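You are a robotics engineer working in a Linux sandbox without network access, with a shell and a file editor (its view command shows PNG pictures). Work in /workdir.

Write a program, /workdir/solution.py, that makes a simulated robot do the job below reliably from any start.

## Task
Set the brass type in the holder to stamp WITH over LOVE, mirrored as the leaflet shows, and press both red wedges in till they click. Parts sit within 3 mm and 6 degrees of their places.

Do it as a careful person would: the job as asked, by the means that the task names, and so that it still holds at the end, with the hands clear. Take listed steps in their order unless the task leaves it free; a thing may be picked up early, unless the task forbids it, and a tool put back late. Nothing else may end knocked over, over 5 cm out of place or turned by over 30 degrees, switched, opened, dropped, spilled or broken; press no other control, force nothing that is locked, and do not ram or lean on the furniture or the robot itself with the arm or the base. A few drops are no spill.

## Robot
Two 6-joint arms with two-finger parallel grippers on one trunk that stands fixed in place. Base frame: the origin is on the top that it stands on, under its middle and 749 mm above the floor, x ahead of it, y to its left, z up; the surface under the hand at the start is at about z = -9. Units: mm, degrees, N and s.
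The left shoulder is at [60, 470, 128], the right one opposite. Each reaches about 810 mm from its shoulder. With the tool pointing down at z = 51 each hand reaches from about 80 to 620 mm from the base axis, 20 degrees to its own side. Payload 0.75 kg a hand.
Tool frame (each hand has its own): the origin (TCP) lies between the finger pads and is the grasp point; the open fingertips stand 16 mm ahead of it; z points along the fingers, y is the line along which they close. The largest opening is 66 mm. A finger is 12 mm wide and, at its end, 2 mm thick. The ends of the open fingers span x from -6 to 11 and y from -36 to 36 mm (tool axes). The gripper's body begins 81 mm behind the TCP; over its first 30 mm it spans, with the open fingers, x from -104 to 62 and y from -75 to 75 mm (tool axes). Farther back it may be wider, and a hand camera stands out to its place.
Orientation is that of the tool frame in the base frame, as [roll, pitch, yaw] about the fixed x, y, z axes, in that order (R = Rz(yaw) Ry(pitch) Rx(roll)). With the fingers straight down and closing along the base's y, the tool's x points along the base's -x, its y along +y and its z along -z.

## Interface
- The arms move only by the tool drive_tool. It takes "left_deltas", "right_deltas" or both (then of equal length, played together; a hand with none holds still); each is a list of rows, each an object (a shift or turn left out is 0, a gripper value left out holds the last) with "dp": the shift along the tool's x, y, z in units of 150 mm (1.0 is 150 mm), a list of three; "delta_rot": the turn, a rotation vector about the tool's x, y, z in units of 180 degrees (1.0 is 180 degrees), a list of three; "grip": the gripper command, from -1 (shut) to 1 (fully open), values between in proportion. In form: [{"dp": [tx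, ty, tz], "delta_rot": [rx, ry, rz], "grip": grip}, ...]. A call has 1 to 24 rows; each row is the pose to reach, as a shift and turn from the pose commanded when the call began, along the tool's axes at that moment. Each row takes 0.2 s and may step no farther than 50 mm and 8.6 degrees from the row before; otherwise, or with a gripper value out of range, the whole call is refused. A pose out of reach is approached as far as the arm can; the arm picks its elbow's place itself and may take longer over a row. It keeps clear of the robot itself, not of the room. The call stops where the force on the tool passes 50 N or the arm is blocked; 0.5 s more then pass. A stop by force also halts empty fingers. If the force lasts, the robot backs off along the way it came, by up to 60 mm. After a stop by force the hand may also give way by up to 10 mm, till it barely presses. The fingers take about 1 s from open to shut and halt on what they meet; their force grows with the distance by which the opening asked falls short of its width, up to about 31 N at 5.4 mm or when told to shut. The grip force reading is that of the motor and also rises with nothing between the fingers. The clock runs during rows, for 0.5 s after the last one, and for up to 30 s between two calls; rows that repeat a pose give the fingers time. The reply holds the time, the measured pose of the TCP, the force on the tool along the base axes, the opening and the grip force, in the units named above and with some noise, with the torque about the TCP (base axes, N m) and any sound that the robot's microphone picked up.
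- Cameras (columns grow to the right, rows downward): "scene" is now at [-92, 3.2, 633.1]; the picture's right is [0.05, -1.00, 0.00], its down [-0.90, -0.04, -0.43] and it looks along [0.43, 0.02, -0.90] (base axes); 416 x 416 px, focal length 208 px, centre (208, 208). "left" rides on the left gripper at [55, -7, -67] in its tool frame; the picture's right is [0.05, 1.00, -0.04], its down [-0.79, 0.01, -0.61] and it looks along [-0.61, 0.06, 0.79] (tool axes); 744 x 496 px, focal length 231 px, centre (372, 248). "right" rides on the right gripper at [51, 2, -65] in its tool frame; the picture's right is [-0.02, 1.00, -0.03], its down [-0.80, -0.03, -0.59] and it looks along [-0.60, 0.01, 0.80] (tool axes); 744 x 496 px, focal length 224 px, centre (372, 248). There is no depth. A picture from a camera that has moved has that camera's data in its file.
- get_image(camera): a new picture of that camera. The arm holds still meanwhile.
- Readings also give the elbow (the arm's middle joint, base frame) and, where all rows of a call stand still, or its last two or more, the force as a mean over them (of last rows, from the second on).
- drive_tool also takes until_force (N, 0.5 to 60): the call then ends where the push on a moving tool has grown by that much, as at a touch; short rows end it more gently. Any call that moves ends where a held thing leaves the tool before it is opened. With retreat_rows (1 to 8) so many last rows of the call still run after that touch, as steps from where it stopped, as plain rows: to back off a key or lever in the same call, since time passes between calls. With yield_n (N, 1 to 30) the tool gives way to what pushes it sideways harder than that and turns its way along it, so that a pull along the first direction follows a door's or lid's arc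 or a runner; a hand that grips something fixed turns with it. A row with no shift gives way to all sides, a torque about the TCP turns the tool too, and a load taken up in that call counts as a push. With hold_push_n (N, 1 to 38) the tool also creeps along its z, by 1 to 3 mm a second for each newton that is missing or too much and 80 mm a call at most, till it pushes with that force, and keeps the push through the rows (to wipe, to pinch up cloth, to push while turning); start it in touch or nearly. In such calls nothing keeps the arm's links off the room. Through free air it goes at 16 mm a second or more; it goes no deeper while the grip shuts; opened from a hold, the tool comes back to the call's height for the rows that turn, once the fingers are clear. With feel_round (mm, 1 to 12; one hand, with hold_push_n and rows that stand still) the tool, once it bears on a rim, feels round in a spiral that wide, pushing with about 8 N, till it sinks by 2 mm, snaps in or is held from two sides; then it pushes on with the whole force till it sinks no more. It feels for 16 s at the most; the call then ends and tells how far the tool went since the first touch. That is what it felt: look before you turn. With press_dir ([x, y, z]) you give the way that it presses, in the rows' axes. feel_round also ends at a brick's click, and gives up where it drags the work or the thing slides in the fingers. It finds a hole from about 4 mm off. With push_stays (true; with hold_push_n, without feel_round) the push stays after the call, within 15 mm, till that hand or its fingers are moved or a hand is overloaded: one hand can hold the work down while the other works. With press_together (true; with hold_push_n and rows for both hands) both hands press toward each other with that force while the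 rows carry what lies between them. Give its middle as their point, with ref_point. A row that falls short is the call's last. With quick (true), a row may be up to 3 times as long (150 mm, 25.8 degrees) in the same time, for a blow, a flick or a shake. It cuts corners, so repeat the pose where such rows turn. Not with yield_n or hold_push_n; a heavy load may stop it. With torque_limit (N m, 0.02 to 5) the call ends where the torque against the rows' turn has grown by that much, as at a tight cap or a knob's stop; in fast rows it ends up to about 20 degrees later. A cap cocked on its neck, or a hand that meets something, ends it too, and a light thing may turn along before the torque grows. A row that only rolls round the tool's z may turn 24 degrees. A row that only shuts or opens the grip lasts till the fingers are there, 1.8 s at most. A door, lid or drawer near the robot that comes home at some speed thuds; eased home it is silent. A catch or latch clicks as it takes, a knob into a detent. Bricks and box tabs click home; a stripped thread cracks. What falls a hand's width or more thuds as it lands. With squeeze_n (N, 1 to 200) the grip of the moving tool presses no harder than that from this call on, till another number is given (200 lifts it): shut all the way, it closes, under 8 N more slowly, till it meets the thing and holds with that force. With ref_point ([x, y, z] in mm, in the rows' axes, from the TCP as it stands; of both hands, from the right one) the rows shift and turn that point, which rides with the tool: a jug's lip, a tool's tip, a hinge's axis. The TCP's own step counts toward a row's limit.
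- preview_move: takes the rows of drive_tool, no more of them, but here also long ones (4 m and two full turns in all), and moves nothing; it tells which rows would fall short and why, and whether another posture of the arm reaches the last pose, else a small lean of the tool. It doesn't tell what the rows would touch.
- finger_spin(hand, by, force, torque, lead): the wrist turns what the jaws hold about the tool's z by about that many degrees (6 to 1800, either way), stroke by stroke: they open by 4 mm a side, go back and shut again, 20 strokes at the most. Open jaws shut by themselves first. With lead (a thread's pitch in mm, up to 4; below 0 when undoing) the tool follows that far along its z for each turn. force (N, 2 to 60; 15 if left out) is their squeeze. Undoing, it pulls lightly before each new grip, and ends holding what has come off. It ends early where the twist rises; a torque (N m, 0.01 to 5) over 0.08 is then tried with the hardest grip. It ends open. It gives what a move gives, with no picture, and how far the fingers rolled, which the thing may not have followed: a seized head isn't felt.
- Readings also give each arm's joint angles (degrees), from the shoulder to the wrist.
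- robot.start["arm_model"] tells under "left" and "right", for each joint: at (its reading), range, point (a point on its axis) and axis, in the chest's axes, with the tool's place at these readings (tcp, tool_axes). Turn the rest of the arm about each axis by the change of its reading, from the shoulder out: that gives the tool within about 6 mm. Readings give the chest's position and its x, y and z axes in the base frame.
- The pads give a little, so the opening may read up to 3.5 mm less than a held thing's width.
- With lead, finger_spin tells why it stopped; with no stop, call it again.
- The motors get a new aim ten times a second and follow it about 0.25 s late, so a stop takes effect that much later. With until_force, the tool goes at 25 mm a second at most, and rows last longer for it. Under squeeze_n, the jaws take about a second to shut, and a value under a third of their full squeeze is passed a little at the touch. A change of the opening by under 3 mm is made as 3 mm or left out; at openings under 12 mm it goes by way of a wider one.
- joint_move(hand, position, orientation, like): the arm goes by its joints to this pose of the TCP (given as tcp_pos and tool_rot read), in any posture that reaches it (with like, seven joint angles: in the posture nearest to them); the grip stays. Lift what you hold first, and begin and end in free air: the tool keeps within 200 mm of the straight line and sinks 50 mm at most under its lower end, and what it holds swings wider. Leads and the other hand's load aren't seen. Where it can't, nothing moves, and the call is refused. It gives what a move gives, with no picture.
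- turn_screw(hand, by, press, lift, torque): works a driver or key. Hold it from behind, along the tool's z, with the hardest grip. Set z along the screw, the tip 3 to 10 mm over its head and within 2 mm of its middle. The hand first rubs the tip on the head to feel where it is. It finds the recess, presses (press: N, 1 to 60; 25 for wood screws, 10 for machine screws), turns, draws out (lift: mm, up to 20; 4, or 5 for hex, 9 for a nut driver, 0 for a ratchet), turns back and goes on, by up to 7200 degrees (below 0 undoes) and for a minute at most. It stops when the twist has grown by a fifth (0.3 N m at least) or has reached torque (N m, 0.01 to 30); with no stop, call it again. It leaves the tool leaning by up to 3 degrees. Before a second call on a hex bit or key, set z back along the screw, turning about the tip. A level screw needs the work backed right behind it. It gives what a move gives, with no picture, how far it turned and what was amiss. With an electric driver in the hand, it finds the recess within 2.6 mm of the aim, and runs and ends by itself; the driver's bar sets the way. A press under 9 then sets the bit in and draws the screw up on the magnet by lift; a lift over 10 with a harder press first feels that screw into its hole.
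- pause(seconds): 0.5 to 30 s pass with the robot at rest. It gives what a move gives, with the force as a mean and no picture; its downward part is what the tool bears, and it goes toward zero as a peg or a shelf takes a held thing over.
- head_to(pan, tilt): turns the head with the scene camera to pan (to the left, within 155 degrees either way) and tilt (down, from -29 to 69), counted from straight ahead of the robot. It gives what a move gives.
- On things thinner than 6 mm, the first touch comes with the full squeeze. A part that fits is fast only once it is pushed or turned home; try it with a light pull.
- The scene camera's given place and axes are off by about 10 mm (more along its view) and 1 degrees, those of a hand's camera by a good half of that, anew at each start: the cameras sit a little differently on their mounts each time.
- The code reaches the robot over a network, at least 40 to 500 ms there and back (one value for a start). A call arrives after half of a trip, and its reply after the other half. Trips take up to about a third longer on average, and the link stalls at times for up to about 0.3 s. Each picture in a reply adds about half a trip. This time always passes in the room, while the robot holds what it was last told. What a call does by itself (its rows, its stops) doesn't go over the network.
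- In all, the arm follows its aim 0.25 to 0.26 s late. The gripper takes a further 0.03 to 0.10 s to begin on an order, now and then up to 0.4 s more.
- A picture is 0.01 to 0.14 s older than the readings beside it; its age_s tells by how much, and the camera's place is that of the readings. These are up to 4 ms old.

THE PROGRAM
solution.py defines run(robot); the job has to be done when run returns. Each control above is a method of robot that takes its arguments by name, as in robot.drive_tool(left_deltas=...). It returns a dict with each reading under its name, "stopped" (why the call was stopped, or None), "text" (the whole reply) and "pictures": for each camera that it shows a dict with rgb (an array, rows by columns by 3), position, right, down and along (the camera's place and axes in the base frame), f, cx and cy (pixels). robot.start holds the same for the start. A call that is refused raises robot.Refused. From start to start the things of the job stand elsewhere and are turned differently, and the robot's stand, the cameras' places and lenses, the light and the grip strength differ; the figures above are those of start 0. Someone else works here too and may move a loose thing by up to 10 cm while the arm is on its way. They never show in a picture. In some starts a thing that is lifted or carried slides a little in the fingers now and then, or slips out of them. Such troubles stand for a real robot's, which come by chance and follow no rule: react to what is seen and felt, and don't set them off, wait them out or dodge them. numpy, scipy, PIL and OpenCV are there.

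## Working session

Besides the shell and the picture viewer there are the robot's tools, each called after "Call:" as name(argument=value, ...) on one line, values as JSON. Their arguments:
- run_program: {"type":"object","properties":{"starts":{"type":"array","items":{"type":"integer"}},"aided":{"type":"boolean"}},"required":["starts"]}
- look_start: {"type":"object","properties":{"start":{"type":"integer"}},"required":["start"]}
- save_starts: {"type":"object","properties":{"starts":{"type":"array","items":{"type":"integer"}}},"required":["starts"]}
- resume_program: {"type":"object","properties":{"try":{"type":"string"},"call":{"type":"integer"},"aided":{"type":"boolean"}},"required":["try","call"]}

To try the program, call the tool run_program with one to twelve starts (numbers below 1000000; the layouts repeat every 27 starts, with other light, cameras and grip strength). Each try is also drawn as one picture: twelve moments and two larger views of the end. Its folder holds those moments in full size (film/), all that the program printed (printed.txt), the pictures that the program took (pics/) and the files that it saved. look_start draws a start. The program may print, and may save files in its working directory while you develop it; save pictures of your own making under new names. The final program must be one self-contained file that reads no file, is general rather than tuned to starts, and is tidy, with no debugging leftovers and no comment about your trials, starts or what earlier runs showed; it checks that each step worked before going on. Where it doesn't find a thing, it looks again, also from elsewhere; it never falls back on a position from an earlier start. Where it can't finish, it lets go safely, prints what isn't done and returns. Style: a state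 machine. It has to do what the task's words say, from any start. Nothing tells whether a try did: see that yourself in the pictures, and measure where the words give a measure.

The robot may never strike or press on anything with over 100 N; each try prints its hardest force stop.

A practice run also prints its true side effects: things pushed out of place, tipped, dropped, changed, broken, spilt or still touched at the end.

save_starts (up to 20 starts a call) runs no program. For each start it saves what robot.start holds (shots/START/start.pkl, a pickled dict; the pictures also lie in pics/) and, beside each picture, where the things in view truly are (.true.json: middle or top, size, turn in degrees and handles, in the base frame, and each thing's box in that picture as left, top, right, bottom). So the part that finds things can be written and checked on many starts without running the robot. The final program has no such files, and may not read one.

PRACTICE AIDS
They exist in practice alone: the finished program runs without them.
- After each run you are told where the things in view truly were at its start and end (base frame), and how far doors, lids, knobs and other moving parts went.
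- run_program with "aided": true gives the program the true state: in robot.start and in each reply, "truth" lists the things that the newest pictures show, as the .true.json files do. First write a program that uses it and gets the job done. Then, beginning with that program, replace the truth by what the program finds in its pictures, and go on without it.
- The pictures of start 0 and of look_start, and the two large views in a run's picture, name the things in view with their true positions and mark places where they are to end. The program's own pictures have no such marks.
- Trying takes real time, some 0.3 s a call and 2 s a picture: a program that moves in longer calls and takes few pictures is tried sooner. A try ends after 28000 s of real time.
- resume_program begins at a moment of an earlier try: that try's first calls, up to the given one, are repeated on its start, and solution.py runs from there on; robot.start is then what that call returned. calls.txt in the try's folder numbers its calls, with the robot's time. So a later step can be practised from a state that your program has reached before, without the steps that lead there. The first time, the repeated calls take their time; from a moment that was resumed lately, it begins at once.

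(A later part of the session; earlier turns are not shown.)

View /workdir/v/scenes0.png

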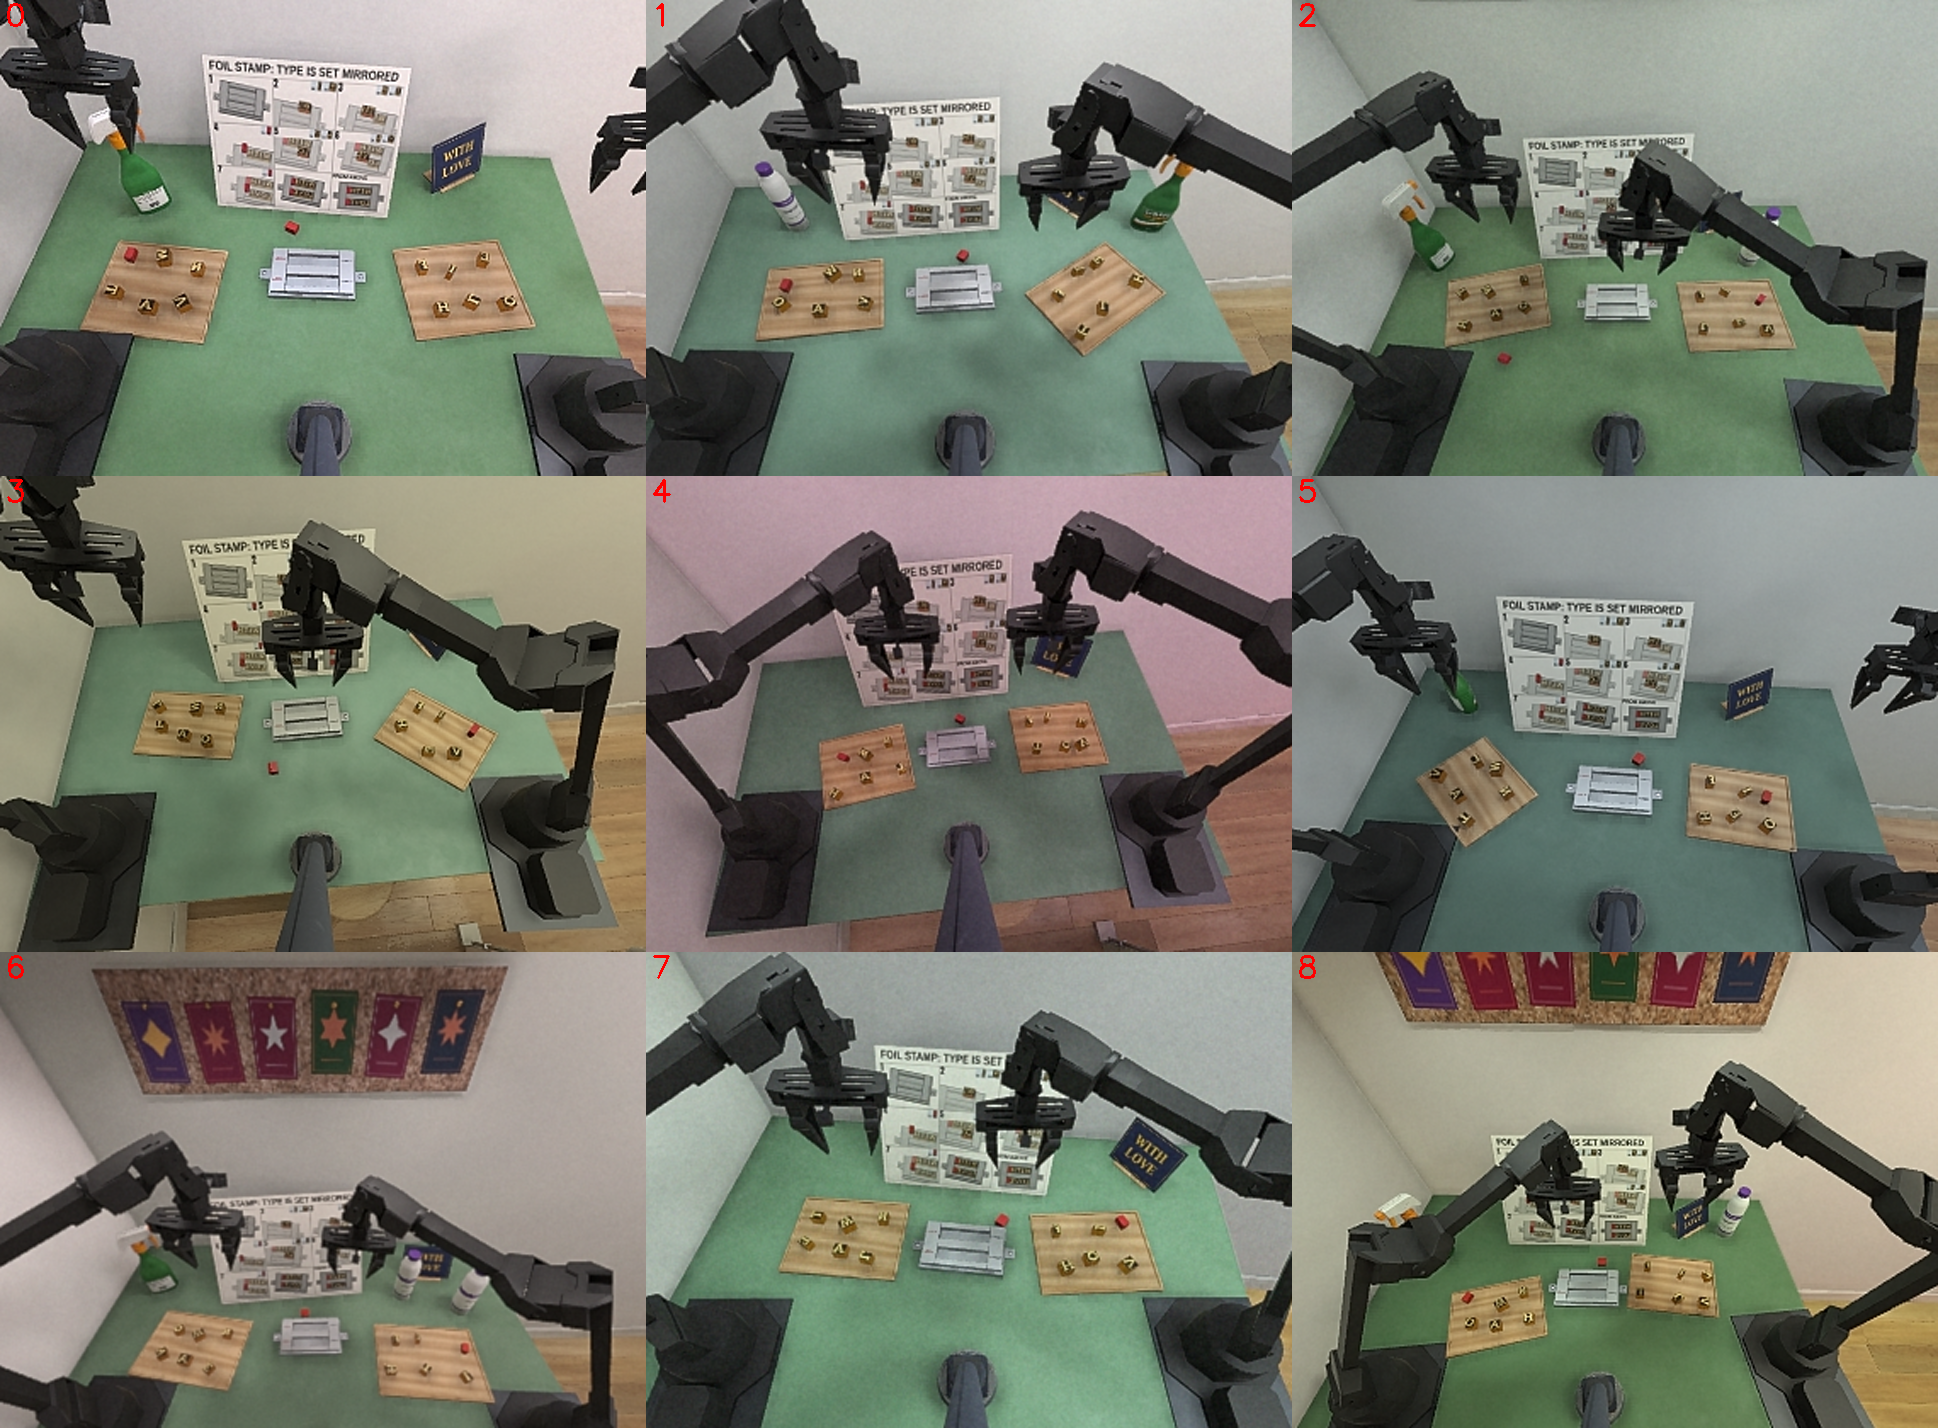

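View /workdir/v/scenes1.png

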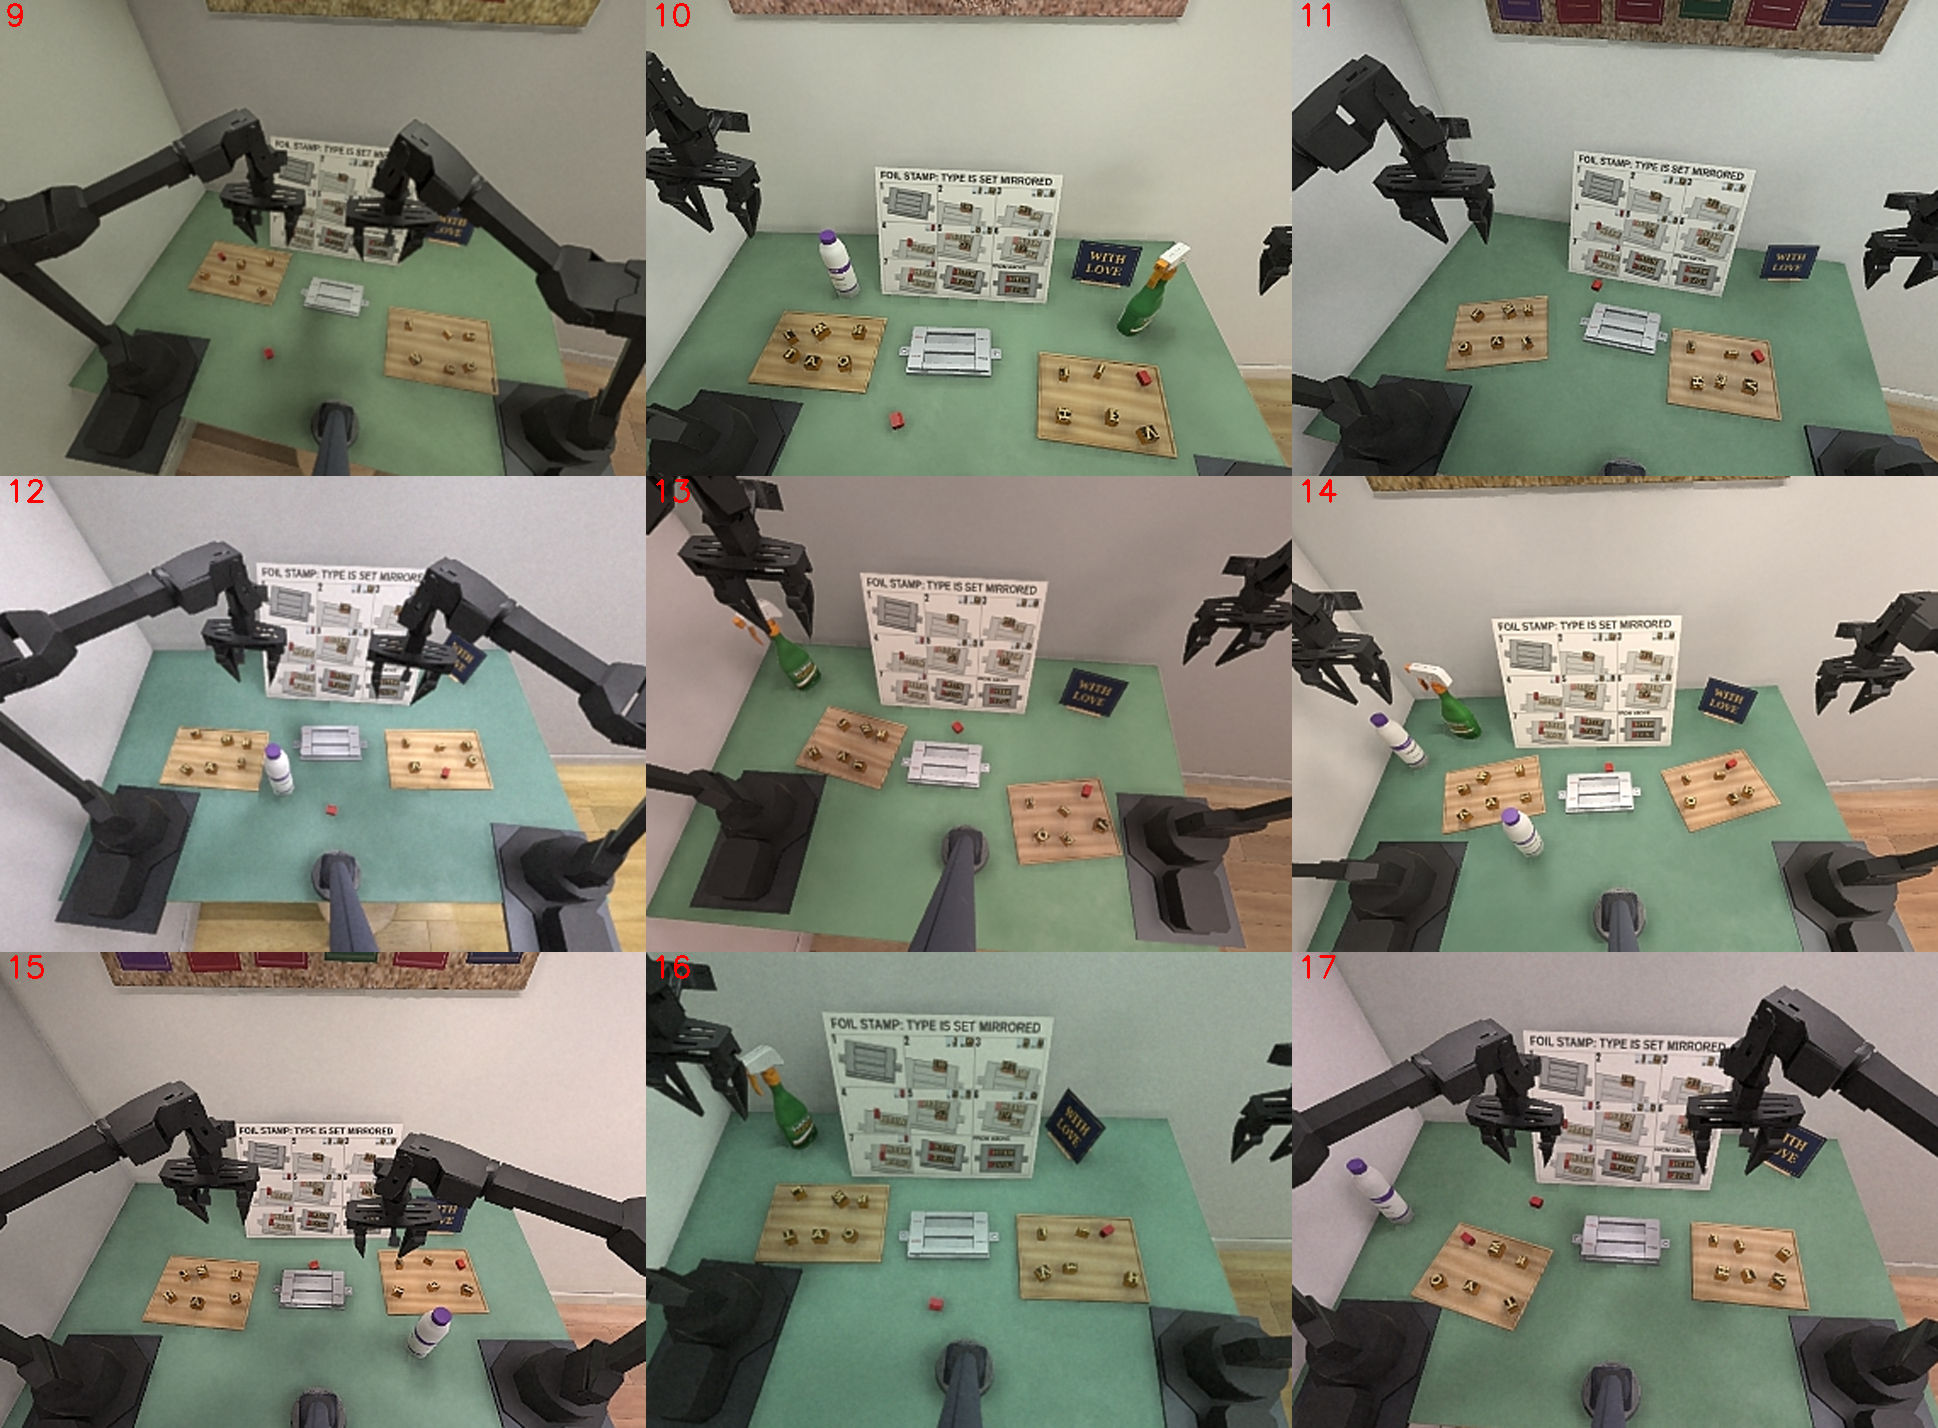

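View /workdir/v/scenes2.png

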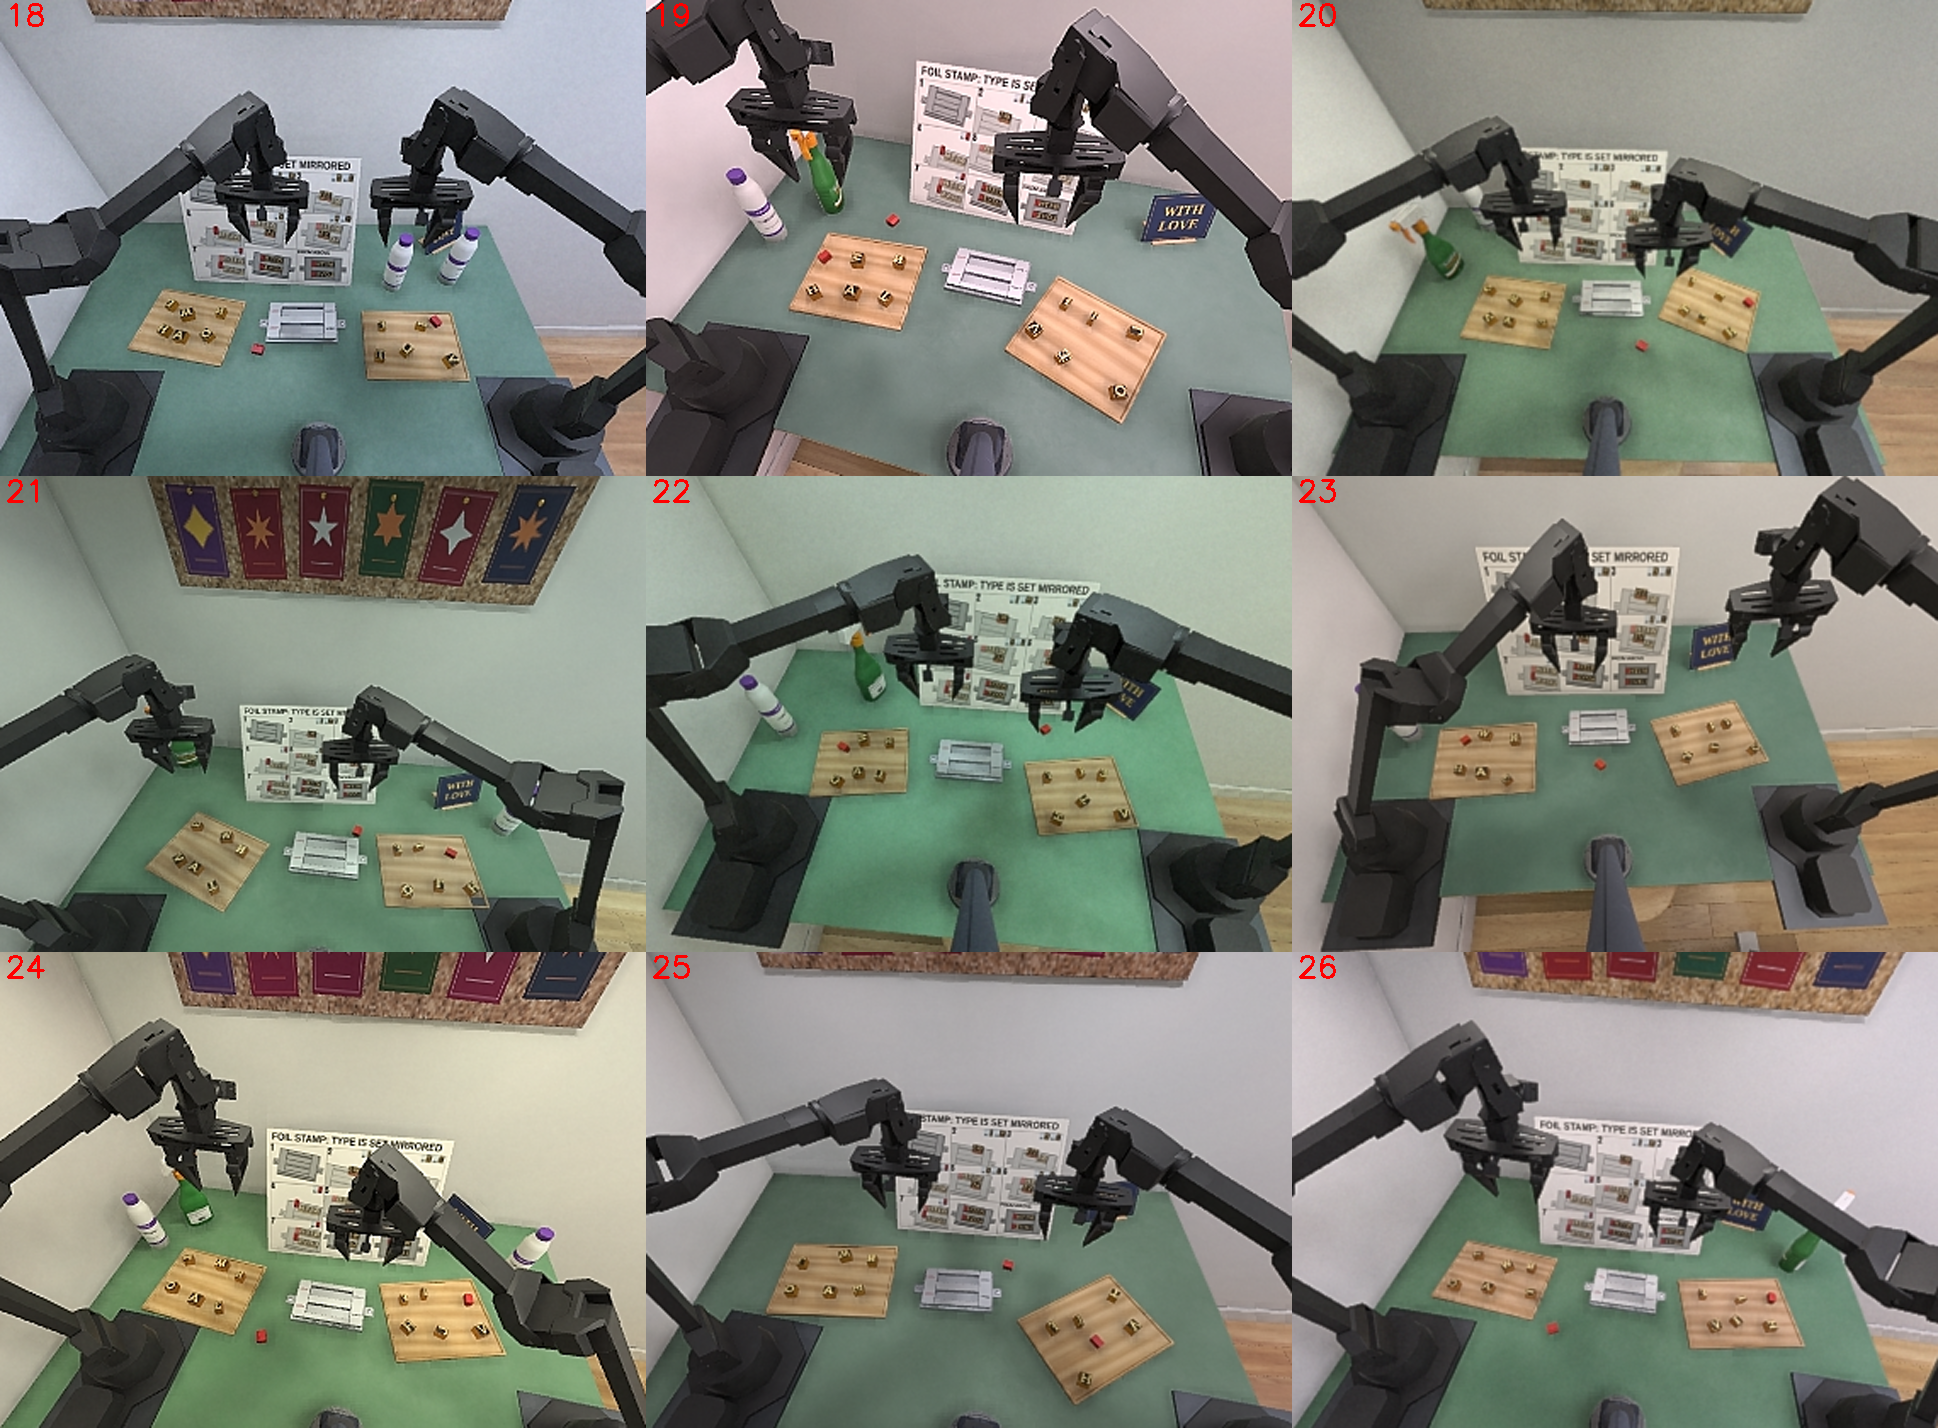

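```bash
cd /workdir; mkdir -p dev; cat > dev/base0.py <<'E'
import numpy as np, cv2, pickle, time
from scipy.spatial.transform import Rotation as Rot
def rpy(a): return Rot.from_euler('xyz',a,degrees=True).as_matrix()
def Rz(a): return Rot.from_euler('z',a,degrees=True).as_matrix()
def Ry(a): return Rot.from_euler('y',a,degrees=True).as_matrix()
def Rx(a): return Rot.from_euler('x',a,degrees=True).as_matrix()
DOWN=np.diag([-1.,1,-1])
def ori(yaw,pitch=0): return Rz(yaw)@DOWN@Ry(pitch)
LOG=[]
class Arm:
    def __init__(s,robot,name):
        s.r=robot;s.n=name;s.upd(robot.start);s.cp=s.p.copy();s.cR=s.R.copy()
    def upd(s,r):
        s.last=r;s.p=np.array(r[s.n+'_tcp_pos']);s.R=rpy(r[s.n+'_tool_rot'])
    def show(s,tag=''):
        r=s.last
        print(tag,s.n,'t',r['time'],'p',s.p,'err',np.round(s.p-s.cp,1),np.round(Rot.from_matrix(s.R@s.cR.T).as_rotvec(degrees=True),1),'F',r[s.n+'_force'],'op',r[s.n+'_opening'],r[s.n+'_gripper_force'],'q',r[s.n+'_joint angles'],r['stopped'],list(r.get('pictures',{})))
    def go(s,p=None,R=None,grip=None,step=40,rstep=8,hold=0,**kw):
        p=s.cp if p is None else np.array(p,float);R=s.cR if R is None else R
        rv=Rot.from_matrix(s.cR.T@R).as_rotvec()
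        n=int(max(1,np.ceil(np.linalg.norm(p-s.cp)/step),np.ceil(np.degrees(np.linalg.norm(rv))/rstep)))
        poses=[(s.cp+(p-s.cp)*k/n,s.cR@Rot.from_rotvec(rv*k/n).as_matrix()) for k in range(1,n+1)]
        poses+=poses[-1:]*hold
        while poses:
            ch,poses=poses[:24],poses[24:]
            rows=[]
            for q,Q in ch:
                row={'dp':list(s.cR.T@(q-s.cp)/150),'delta_rot':list(Rot.from_matrix(s.cR.T@Q).as_rotvec()/np.pi)}
                if grip is not None: row['grip']=grip/33-1
                rows.append(row)
            r=s.r.drive_tool(**{s.n+'_deltas':rows},**kw)
            s.cp,s.cR=ch[-1];s.upd(r)
            if r['stopped']: break
        s.show('go');return r
    def pic(s,tag,cam=None):
        r=s.r.get_image(camera=cam or s.n)
        LOG.append((tag,s.n,r,s.cp.copy(),s.cR.copy()))
        return r
def save(): pickle.dump(LOG,open('log.pkl','wb'))
E
cat dev/base0.py > solution.py; cat >> solution.py <<'E'
def run(robot):
    L=Arm(robot,'left');R=Arm(robot,'right')
    r=L.go([330,60,120],ori(0));print(r['text']);print(r.keys())
    r=L.pic('holder0');print(r['text']);print(r.keys())
    L.go([330,30,60],ori(0));L.pic('holder1')
    L.go([300,30,60],ori(0,30));L.pic('holder2')
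    L.go([440,82,50],ori(0));L.pic('wedge')
    L.go([430,60,150],ori(0,-40));L.pic('leaflet')
    L.go([480,20,90],ori(0,-40));L.pic('leaflet')
    L.go([480,130,90],ori(0,-40));L.pic('leaflet')
    L.go([500,20,180],ori(0,-40));L.pic('leaflet')
    L.go([330,60,120],ori(0))
    L.go([330,30,70],ori(-90));L.pic('holder3')
    L.go([330,30,45],ori(-90));L.pic('holder4')
    L.go([330,-20,45],ori(-90));L.pic('holder5')
    L.go([330,70,45],ori(-90));L.pic('holder6')
    L.go([435,82,45],ori(-115));L.pic('wedge')
    L.go([300,300,100],ori(-60));L.pic('tray')
    L.go([250,340,100],ori(-30,25));L.pic('tray')
    L.go([341,411,55],ori(-5,0));L.pic('wedge2')
    L.go([339,341,55],ori(14,0));L.pic('w')
    R.go([330,-100,150],ori(60));R.pic('holder')
    R.go([330,30,45],ori(90));R.pic('holder')
    R.go([330,70,45],ori(90));R.pic('holder')
    R.pic('scene','scene')
    R.go([330,-100,150],ori(60))
    save()
E
```

```text
(no output)
```

Call:
run_program(starts=[0], aided=true)

```text
start 0: the program ran to its end; ended at 45 s after 43 calls; force stops 0; side effects: none; picture: runs/004_start0/film.png
truly, at the start (base frame, mm): letter w type middle [339.0, 341.0, 8.0], turned 14.0 degrees; letter i type middle [338.0, -258.0, 8.0], turned -118.0 degrees; letter t type middle [250.0, 419.0, 8.0], turned 175.0 degrees; letter h type middle [248.0, -228.0, 8.0], turned 98.0 degrees; letter l type middle [269.0, -291.0, 8.0], turned 153.0 degrees; letter o type middle [269.0, -361.0, 8.0], turned -166.0 degrees; letter v type middle [233.0, 279.0, 8.0], turned 35.0 degrees; letter e type middle [373.0, -330.0, 8.0], turned -100.0 degrees; locking wedge middle [443.0, 82.0, -1.0], turned -25.0 degrees; locking wedge middle [341.0, 411.0, 7.0], turned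 -95.0 degrees; glue remover bottle middle [502.0, 401.0, 104.0], turned 125.0 degrees; letter n type middle [315.0, 266.0, 7.0], turned -93.0 degrees; wooden type tray middle [270.0, 342.0, -5.0], turned -93.0 degrees; wooden type tray middle [311.0, -278.0, -5.0], turned -80.0 degrees; letter a type middle [222.0, 344.0, 7.0], turned -93.0 degrees; letter f type middle [346.0, -198.0, 8.0], turned -80.0 degrees
truly, at the end (base frame, mm): letter w type middle [339.0, 341.0, 8.0], turned 14.0 degrees; letter i type middle [338.0, -258.0, 8.0], turned -118.0 degrees; letter t type middle [250.0, 419.0, 8.0], turned 175.0 degrees; letter h type middle [248.0, -228.0, 8.0], turned 98.0 degrees; letter l type middle [269.0, -291.0, 8.0], turned 153.0 degrees; letter o type middle [269.0, -361.0, 8.0], turned -166.0 degrees; letter v type middle [233.0, 279.0, 8.0], turned 35.0 degrees; letter e type middle [373.0, -330.0, 8.0], turned -100.0 degrees; locking wedge middle [443.0, 82.0, -1.0], turned -25.0 degrees; locking wedge middle [341.0, 411.0, 7.0], turned -95.0 degrees; wooden type tray middle [270.0, 342.0, -5.0], turned -93.0 degrees; letter n type middle [315.0, 266.0, 7.0], turned -93.0 degrees; letter a type middle [222.0, 344.0, 7.0], turned -93.0 degrees; letter f type middle [346.0, -198.0, 8.0], turned -80.0 degrees; glue remover bottle middle [502.0, 401.0, 104.0], turned 125.0 degrees; wooden type tray middle [311.0, -278.0, -5.0], turned -80.0 degrees
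] F [10.4, -12.2, -2.0] op 65.9 0.2 q [49.3, 25.9, 0.0, 91.1, -44.1, 44.9, 76.5] None []
go left t 15.3 p [500.6  21.6 176.9] err [ 0.6  1.6 -3.1] [ 0.4 -0.   0. ] F [-11.8, 17.5, -4.5] op 65.9 0.0 q [55.2, 42.9, 0.0, 42.7, -33.8, 72.3, 59.2] None []
go left t 17.8 p [333.3  58.6 109.5] err [  3.3  -1.4 -10.5] [ 1.3 -0.2  0.2] F [11.9, -15.3, -1.6] op 65.9 0.1 q [56.7, 29.9, 0.0, 69.5, -0.9, 81.5, 57.0] None []
go left t 20.9 p [331.5  33.3  69.2] err [ 1.5  3.3 -0.8] [ 0.8 -0.1  0.6] F [-8.8, 12.9, -1.5] op 65.9 0.0 q [58.3, 35.8, 0.0, 67.2, -0.5, 77.7, -31.1] None []
go left t 22.2 p [333.4  30.3  49.1] err [3.4 0.3 4.1] [ 0.1 -0.5  0.4] F [1.6, -3.0, 4.7] op 65.9 0.1 q [58.3, 37.2, 0.0, 68.7, -0.5, 74.0, -31.2] None []
go left t 23.7 p [331.1 -16.9  43.2] err [ 1.1  3.1 -1.8] [ 0.5 -0.3 -0.2] F [-10.3, 18.2, -1.0] op 65.9 0.0 q [61.1, 47.6, 0.0, 50.8, -0.5, 82.0, -29.1] None []
go left t 25.4 p [332.1  70.   35.8] err [ 2.1  0.  -9.2] [1.2 0.3 0.2] F [9.5, -13.4, -2.3] op 65.9 0.1 q [55.9, 32.3, 0.0, 80.2, -0.5, 68.8, -33.7] None []
go left t 27.5 p [435.5  84.   43.4] err [ 0.5  2.  -1.6] [0.4 0.2 0.4] F [-4.7, 4.7, 0.9] op 65.9 0.1 q [45.9, 42.7, 0.0, 59.8, -0.2, 78.0, -68.7] None []
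go left t 30.0 p [302.6 296.5  98.1] err [ 2.6 -3.5 -1.9] [ 0.2  0.  -0.4] F [8.3, -5.1, -0.4] op 65.9 0.0 q [35.7, -5.5, 0.0, 122.1, -0.2, 63.5, -24.6] None []
go left t 32.1 p [248.9 340.2 100.3] err [-1.1  0.2  0.3] [-0.1 -0.4 -0.5] F [-7.4, 3.6, -2.6] op 65.9 0.0 q [33.5, -1.6, 0.0, 121.1, 1.2, 85.1, 2.6] None []
go left t 34.2 p [341.8 410.   56.7] err [ 0.8 -1.   1.7] [-0.2  0.3 -0.3] F [6.6, -2.0, 1.9] op 65.9 0.1 q [11.9, -2.8, 0.0, 128.3, 0.2, 54.9, 6.4] None []
go left t 35.9 p [337.8 343.   54.5] err [-1.2  2.  -0.5] [-0.3  0.  -0.4] F [-8.3, 3.7, -1.6] op 65.9 0.1 q [24.4, 0.2, 0.0, 125.2, 0.4, 54.6, 37.8] None []
go right t 39.0 p [ 329.9 -102.3  146.2] err [-0.1 -2.3 -3.8] [-1.  -0.2 -0.4] F [-7.3, -10.6, -3.1] op 65.9 0.0 q [54.0, 20.7, 0.0, 77.2, -0.8, 82.8, -5.6] None []
go right t 41.1 p [332.   25.9  39.8] err [ 2.  -4.1 -5.2] [-1.1 -0.3 -0.5] F [-10.3, -17.8, -0.3] op 65.9 0.0 q [61.6, 50.9, 0.0, 45.1, -0.8, 84.9, -28.0] None []
go right t 42.6 p [333.   54.8  36.7] err [  3.  -15.2  -8.3] [-1.4 -0.2  0.2] F [-4.6, -9.0, 1.1] op 65.9 0.1 q [62.8, 66.3, 0.0, 15.6, -0.9, 99.3, -27.6] None []
go right t 45.4 p [ 332.  -111.3  139.6] err [  2.  -11.3 -10.4] [-1.3 -0.1  0. ] F [9.0, 12.3, 0.9] op 65.9 0.0 q [53.2, 19.9, 0.0, 79.8, -0.8, 81.4, -6.7] None []
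```

```bash
cd /workdir; ls runs/004_start0 runs/004_start0/pics; head -c 5000 runs/004_start0/printed.txt; head runs/004_start0/calls.txt | cut -c1-200
```

```text
runs/004_start0:
calls.txt
film
film.png
log.pkl
pics
printed.txt
solution.py

runs/004_start0/pics:
000_left.json
000_left.png
000_right.json
000_right.png
000_scene.json
000_scene.png
002_left.json
002_left.png
004_left.json
004_left.png
007_left.json
007_left.png
009_left.json
009_left.png
011_left.json
011_left.png
014_left.json
014_left.png
016_left.json
016_left.png
018_left.json
018_left.png
022_left.json
022_left.png
024_left.json
024_left.png
027_left.json
027_left.png
029_left.json
029_left.png
031_left.json
031_left.png
034_left.json
034_left.png
036_left.json
036_left.png
038_left.json
038_left.png
041_left.json
041_left.png
043_right.json
043_right.png
046_right.json
046_right.png
048_right.json
048_right.png
049_scene.json
049_scene.png
go left t 2.2 p [327.8  64.4 118.7] err [-2.2  4.4 -1.3] [ 0.8  0.2 -0.3] F [-7.6, 11.9, -1.4] op 65.9 0.1 q [56.7, 27.8, 0.0, 71.2, -0.2, 81.8, 56.3] None []
time: 2.2
left_tcp_pos: [327.8, 64.4, 118.7]
left_tool_rot: [179.2, -0.2, 179.7]
left_force: [-7.6, 11.9, -1.4]
left_torque: [0.33, 0.16, -0.01]
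left_opening: 65.9
left_gripper_force: 0.1
left_joint angles: [56.7, 27.8, 0.0, 71.2, -0.2, 81.8, 56.3]
left_elbow: [165.9, 309.1, 364.7]
right_tcp_pos: [395.1, -468.8, 203.0]
right_tool_rot: [179.9, -0.8, -179.7]
right_force: [1.1, 0.4, 0.9]
right_torque: [-0.09, 0.22, 0.02]
right_opening: 65.9
right_gripper_force: 0.0
right_joint angles: [0.1, -3.8, 0.0, 99.3, 0.1, 85.4, -0.2]
right_elbow: [100.1, -469.9, 430.9]
left joints allow a turn about the tool's z of: [230.0, -110.0]
chest position: [-0.1, -0.0, 128.1]
chest axes: [[1.0, 0.0, 0.0], [0.0, 1.0, 0.0], [0.0, 0.0, 1.0]]
head pan, tilt: [2.7, 64.3]
dict_keys(['stopped', 'text', 'time', 'left_tcp_pos', 'left_tool_rot', 'left_force', 'left_torque', 'left_opening', 'left_gripper_force', 'left_joint angles', 'left_elbow', 'right_tcp_pos', 'right_tool_rot', 'right_force', 'right_torque', 'right_opening', 'right_gripper_force', 'right_joint angles', 'right_elbow', "left joints allow a turn about the tool's z of", 'chest position', 'chest axes', 'head pan, tilt', 'truth', 'pictures'])
taken
dict_keys(['stopped', 'text', 'taken', 'truth', 'pictures'])
go left t 3.8 p [330.   34.   59.7] err [ 0.   4.  -0.3] [ 0.9  0.2 -0.2] F [-6.5, 13.6, 0.2] op 65.9 0.0 q [58.4, 36.2, 0.0, 68.4, -0.3, 76.3, 58.2] None []
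go left t 5.7 p [302.   31.1  58.1] err [ 2.   1.1 -1.9] [ 0.8 -0.6 -0. ] F [-13.5, 15.7, -1.3] op 65.9 0.0 q [52.4, 47.7, 0.0, 52.7, 22.7, 98.5, 52.1] None []
go left t 7.6 p [438.6  83.7  38.3] err [ -1.4   1.7 -11.7] [1.1 1.3 0.4] F [14.6, -15.3, -0.9] op 65.9 0.0 q [45.5, 44.7, 0.0, 57.1, 0.2, 79.9, 45.8] None []
go left t 9.9 p [429.9  59.3 139.1] err [ -0.1  -0.7 -10.9] [ 1.   0.8 -0.1] F [8.2, -15.9, 0.2] op 65.9 0.1 q [59.5, 27.0, 0.0, 77.3, -39.2, 60.6, 74.3] None []
go left t 11.6 p [479.1  23.5  87.9] err [-0.9  3.5 -2.1] [ 0.6 -0.  -0.1] F [-9.5, 13.4, 0.6] op 65.9 0.0 q [57.0, 41.3, 0.0, 62.8, -39.4, 58.7, 72.6] None []
go left t 13.4 p [481.2 130.4  81.3] err [ 1.2  0.4 -8.7] [0.8 0.6 0.4] F [10.4, -12.2, -2.0] op 65.9 0.2 q [49.3, 25.9, 0.0, 91.1, -44.1, 44.9, 76.5] None []
go left t 15.3 p [500.6  21.6 176.9] err [ 0.6  1.6 -3.1] [ 0.4 -0.   0. ] F [-11.8, 17.5, -4.5] op 65.9 0.0 q [55.2, 42.9, 0.0, 42.7, -33.8, 72.3, 59.2] None []
go left t 17.8 p [333.3  58.6 109.5] err [  3.3  -1.4 -10.5] [ 1.3 -0.2  0.2] F [11.9, -15.3, -1.6] op 65.9 0.1 q [56.7, 29.9, 0.0, 69.5, -0.9, 81.5, 57.0] None []
go left t 20.9 p [331.5  33.3  69.2] err [ 1.5  3.3 -0.8] [ 0.8 -0.1  0.6] F [-8.8, 12.9, -1.5] op 65.9 0.0 q [58.3, 35.8, 0.0, 67.2, -0.5, 77.7, -31.1] None []
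go left t 22.2 p [333.4  30.3  49.1] err [3.4 0.3 4.1] [ 0.1 -0.5  0.4] F [1.6, -3.0, 4.7] op 65.9 0.1 q [58.3, 37.2, 0.0, 68.7, -0.5, 74.0, -31.2] None []
go left t 23.7 p [331.1 -16.9  43.2] err [ 1.1  3.1 -1.8] [ 0.5 -0.3 -0.2] F [-10.3, 18.2, -1.0] op 65.9 0.0 q [61.1, 47.6, 0.0, 50.8, -0.5, 82.0, -29.1] None []
go left t 25.4 p [332.1  70.   35.8] err [ 2.1  0.  -9.2] [1.2 0.3 0.2] F [9.5, -13.4, -2.3] op 65.9 0.1 q [55.9, 32.3, 0.0, 80.2, -0.5, 68.8, -33.7] None []
go left t 27.5 p [435.5  84.   43.4] err [ 0.5  2.  -1.6] [0.4 0.2 0.4] F [-4.7, 4.7, 0.9] op 65.9 0.1 q [45.9, 42.7, 0.0, 59.8, -0.2, 78.0, -68.7] None []
go left t 30.0 p [302.6 296.5  98.1] err [ 2.6 -3.5 -1.9] [ 0.2  0.  -0.4] F [8.3, -5.1, -0.4] op 65.9 0.0 q [35.7, -5.5, 0.0, 122.1, -0.2, 63.5, -24.6] None []
go left t 32.1 p [248.9 340.2 100.3] err [-1.1  0.2  0.3] [-0.1 -0.4 -0.5] F [-7.4, 3.6, -2.6] op 65.9 0.0 q [33.5, -1.6, 0.0, 121.1, 1.2, 85.1, 2.6] None []
go left t 34.2 p [341.8 410.   56.7] err [ 0.8 -1.   1.7] [-0.2  0.3 -0.3] F [6.6, -2.0, 1.9] op 65.9 0.1 q [11.9, -2.8, 0.0, 128.3, 0.2, 54.9, 6.4] None []
go left t 35.9 p [337.8 343.   54.5] err [-1.2  2.  -0.5] [-0.3  0.  -0.4] F [-8.3, 3.7, -1.6] op 65.9 0.1 q [24.4, 0.2, 0.0, 125.2, 0.4, 54.6, 37.8] None []
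go right t 39.0 p [ 329.9 -102.3  146.2] err [-0.1 -2.3 -3.8] [-1.  -0.2 -0.4] F [-7.3, -10.6, -3.1] op 65.9 0.0 q [54.0, 20.7, 0.0, 77.2, -0.8, 82.8, -5.6] None []
go right t 41.1 p [332.   25.9  39.8] err [ 2.  -4.1 -5.2] [-1.1 -0.3 -0.5] F [-10.3, -17.8, -0.3] op 65.9 0.0 q [61.6, 50.9, 0.0, 45.1, -0.8, 84.9, -28.0] None []
go right t 42.6 p [333.   54.8  36.7] err [  3.  -15.2  -8.3] [-1.4 -0.2  0.2] F [-4.6, -9.0, 1.1] op 65.9 0.1 q [62.8, 66.3, 0.0, 15.6, -0.9, 99.3, -27.6] None []
go right t 45.4 p [ 332.  -111.3  139.6] err [  2.  -11.3 -10.4] [-1.3 -0.1  0. ] F [9.0, 12.3, 0.9] op 65.9 0.0 q [53.2, 19.9, 0.0, 79.8, -0.8, 81.4, -6.7] None []
1 2.2 s drive_tool
2 2.5 s get_image
3 3.8 s drive_tool
4 4.0 s get_image
5 5.7 s drive_tool
6 5.9 s get_image
7 7.6 s drive_tool
8 7.8 s get_image
9 9.9 s drive_tool
10 10.2 s get_image
```

View /workdir/runs/004_start0/film.png

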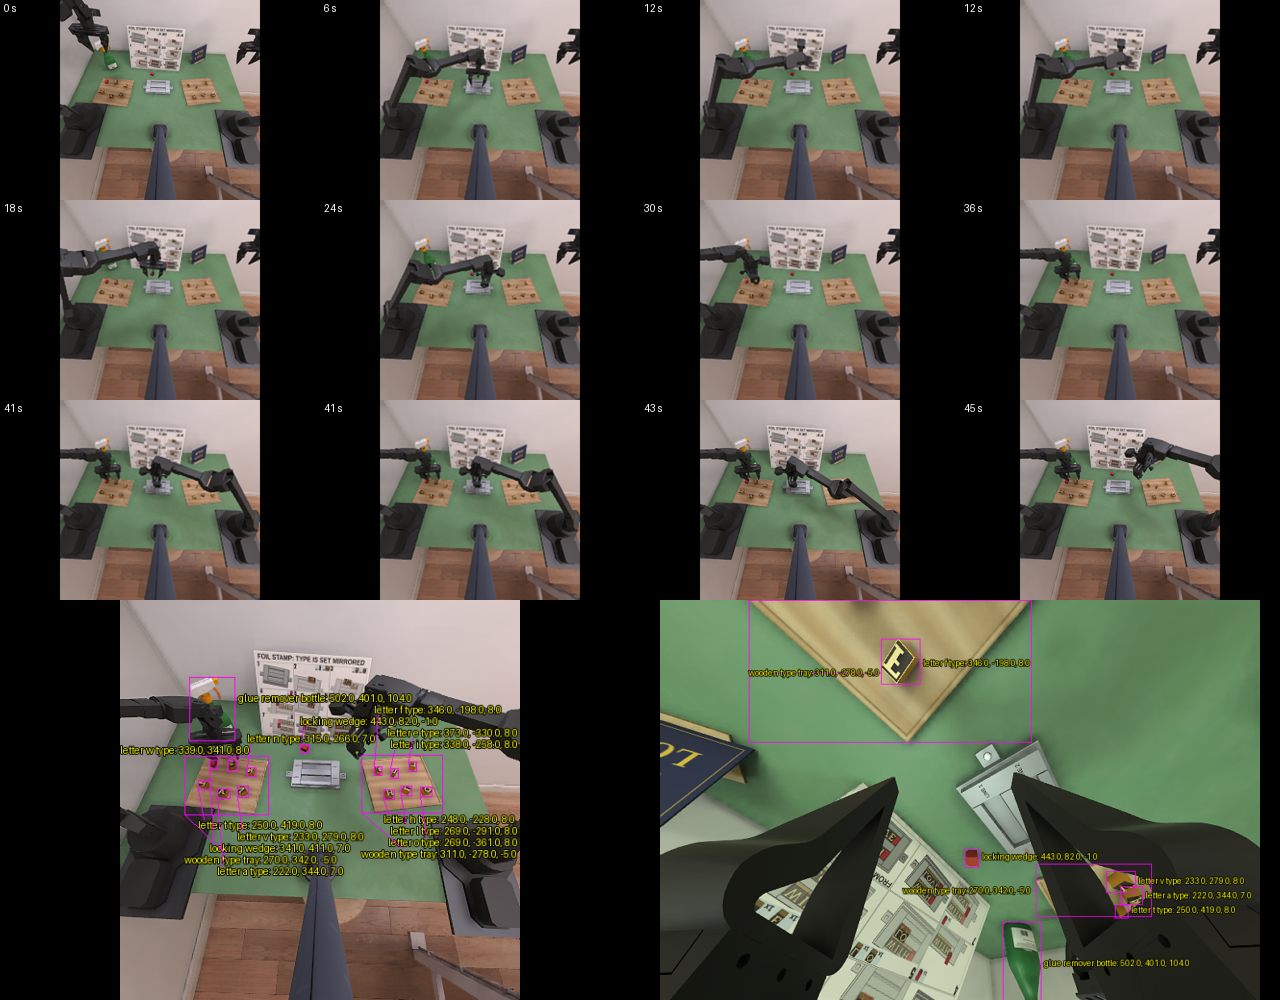

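```bash
cd /workdir; cat > dev/mont.py <<'E'
import pickle,cv2,numpy as np,sys
def load(run): return pickle.load(open(f'{run}/log.pkl','rb'))
def grid(ims,cols):
    h=max(i.shape[0] for i in ims);w=max(i.shape[1] for i in ims)
    ims=[cv2.copyMakeBorder(i,0,h-i.shape[0],0,w-i.shape[1],cv2.BORDER_CONSTANT) for i in ims]
    while len(ims)%cols: ims.append(np.zeros_like(ims[0]))
    return np.vstack([np.hstack(ims[i:i+cols]) for i in range(0,len(ims),cols)])
E
python3 - <<'E'
import sys;sys.path.insert(0,'dev')
from mont import *
L=load('runs/004_start0')
for i,l in enumerate(L): print(i,l[0],l[1],l[3])
im=lambda i:list(L[i][2]['pictures'].values())[0]['rgb'][::-1,::-1,::-1].copy()
cv2.imwrite('v/a.png',grid([im(i) for i in (4,5,6,7)],2))
cv2.imwrite('v/b.png',grid([im(i) for i in (1,2,3,8,9,10)],2))
cv2.imwrite('v/c.png',grid([im(i) for i in (12,13,14,15,16,18)],2))
E
```

```text
0 holder0 left [330.  60. 120.]
1 holder1 left [330.  30.  60.]
2 holder2 left [300.  30.  60.]
3 wedge left [440.  82.  50.]
4 leaflet left [430.  60. 150.]
5 leaflet left [480.  20.  90.]
6 leaflet left [480. 130.  90.]
7 leaflet left [500.  20. 180.]
8 holder3 left [330.  30.  70.]
9 holder4 left [330.  30.  45.]
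10 holder5 left [330. -20.  45.]
11 holder6 left [330.  70.  45.]
12 wedge left [435.  82.  45.]
13 tray left [300. 300. 100.]
14 tray left [250. 340. 100.]
15 wedge2 left [341. 411.  55.]
16 w left [339. 341.  55.]
17 holder right [ 330. -100.  150.]
18 holder right [330.  30.  45.]
19 holder right [330.  70.  45.]
20 scene right [330.  70.  45.]
```

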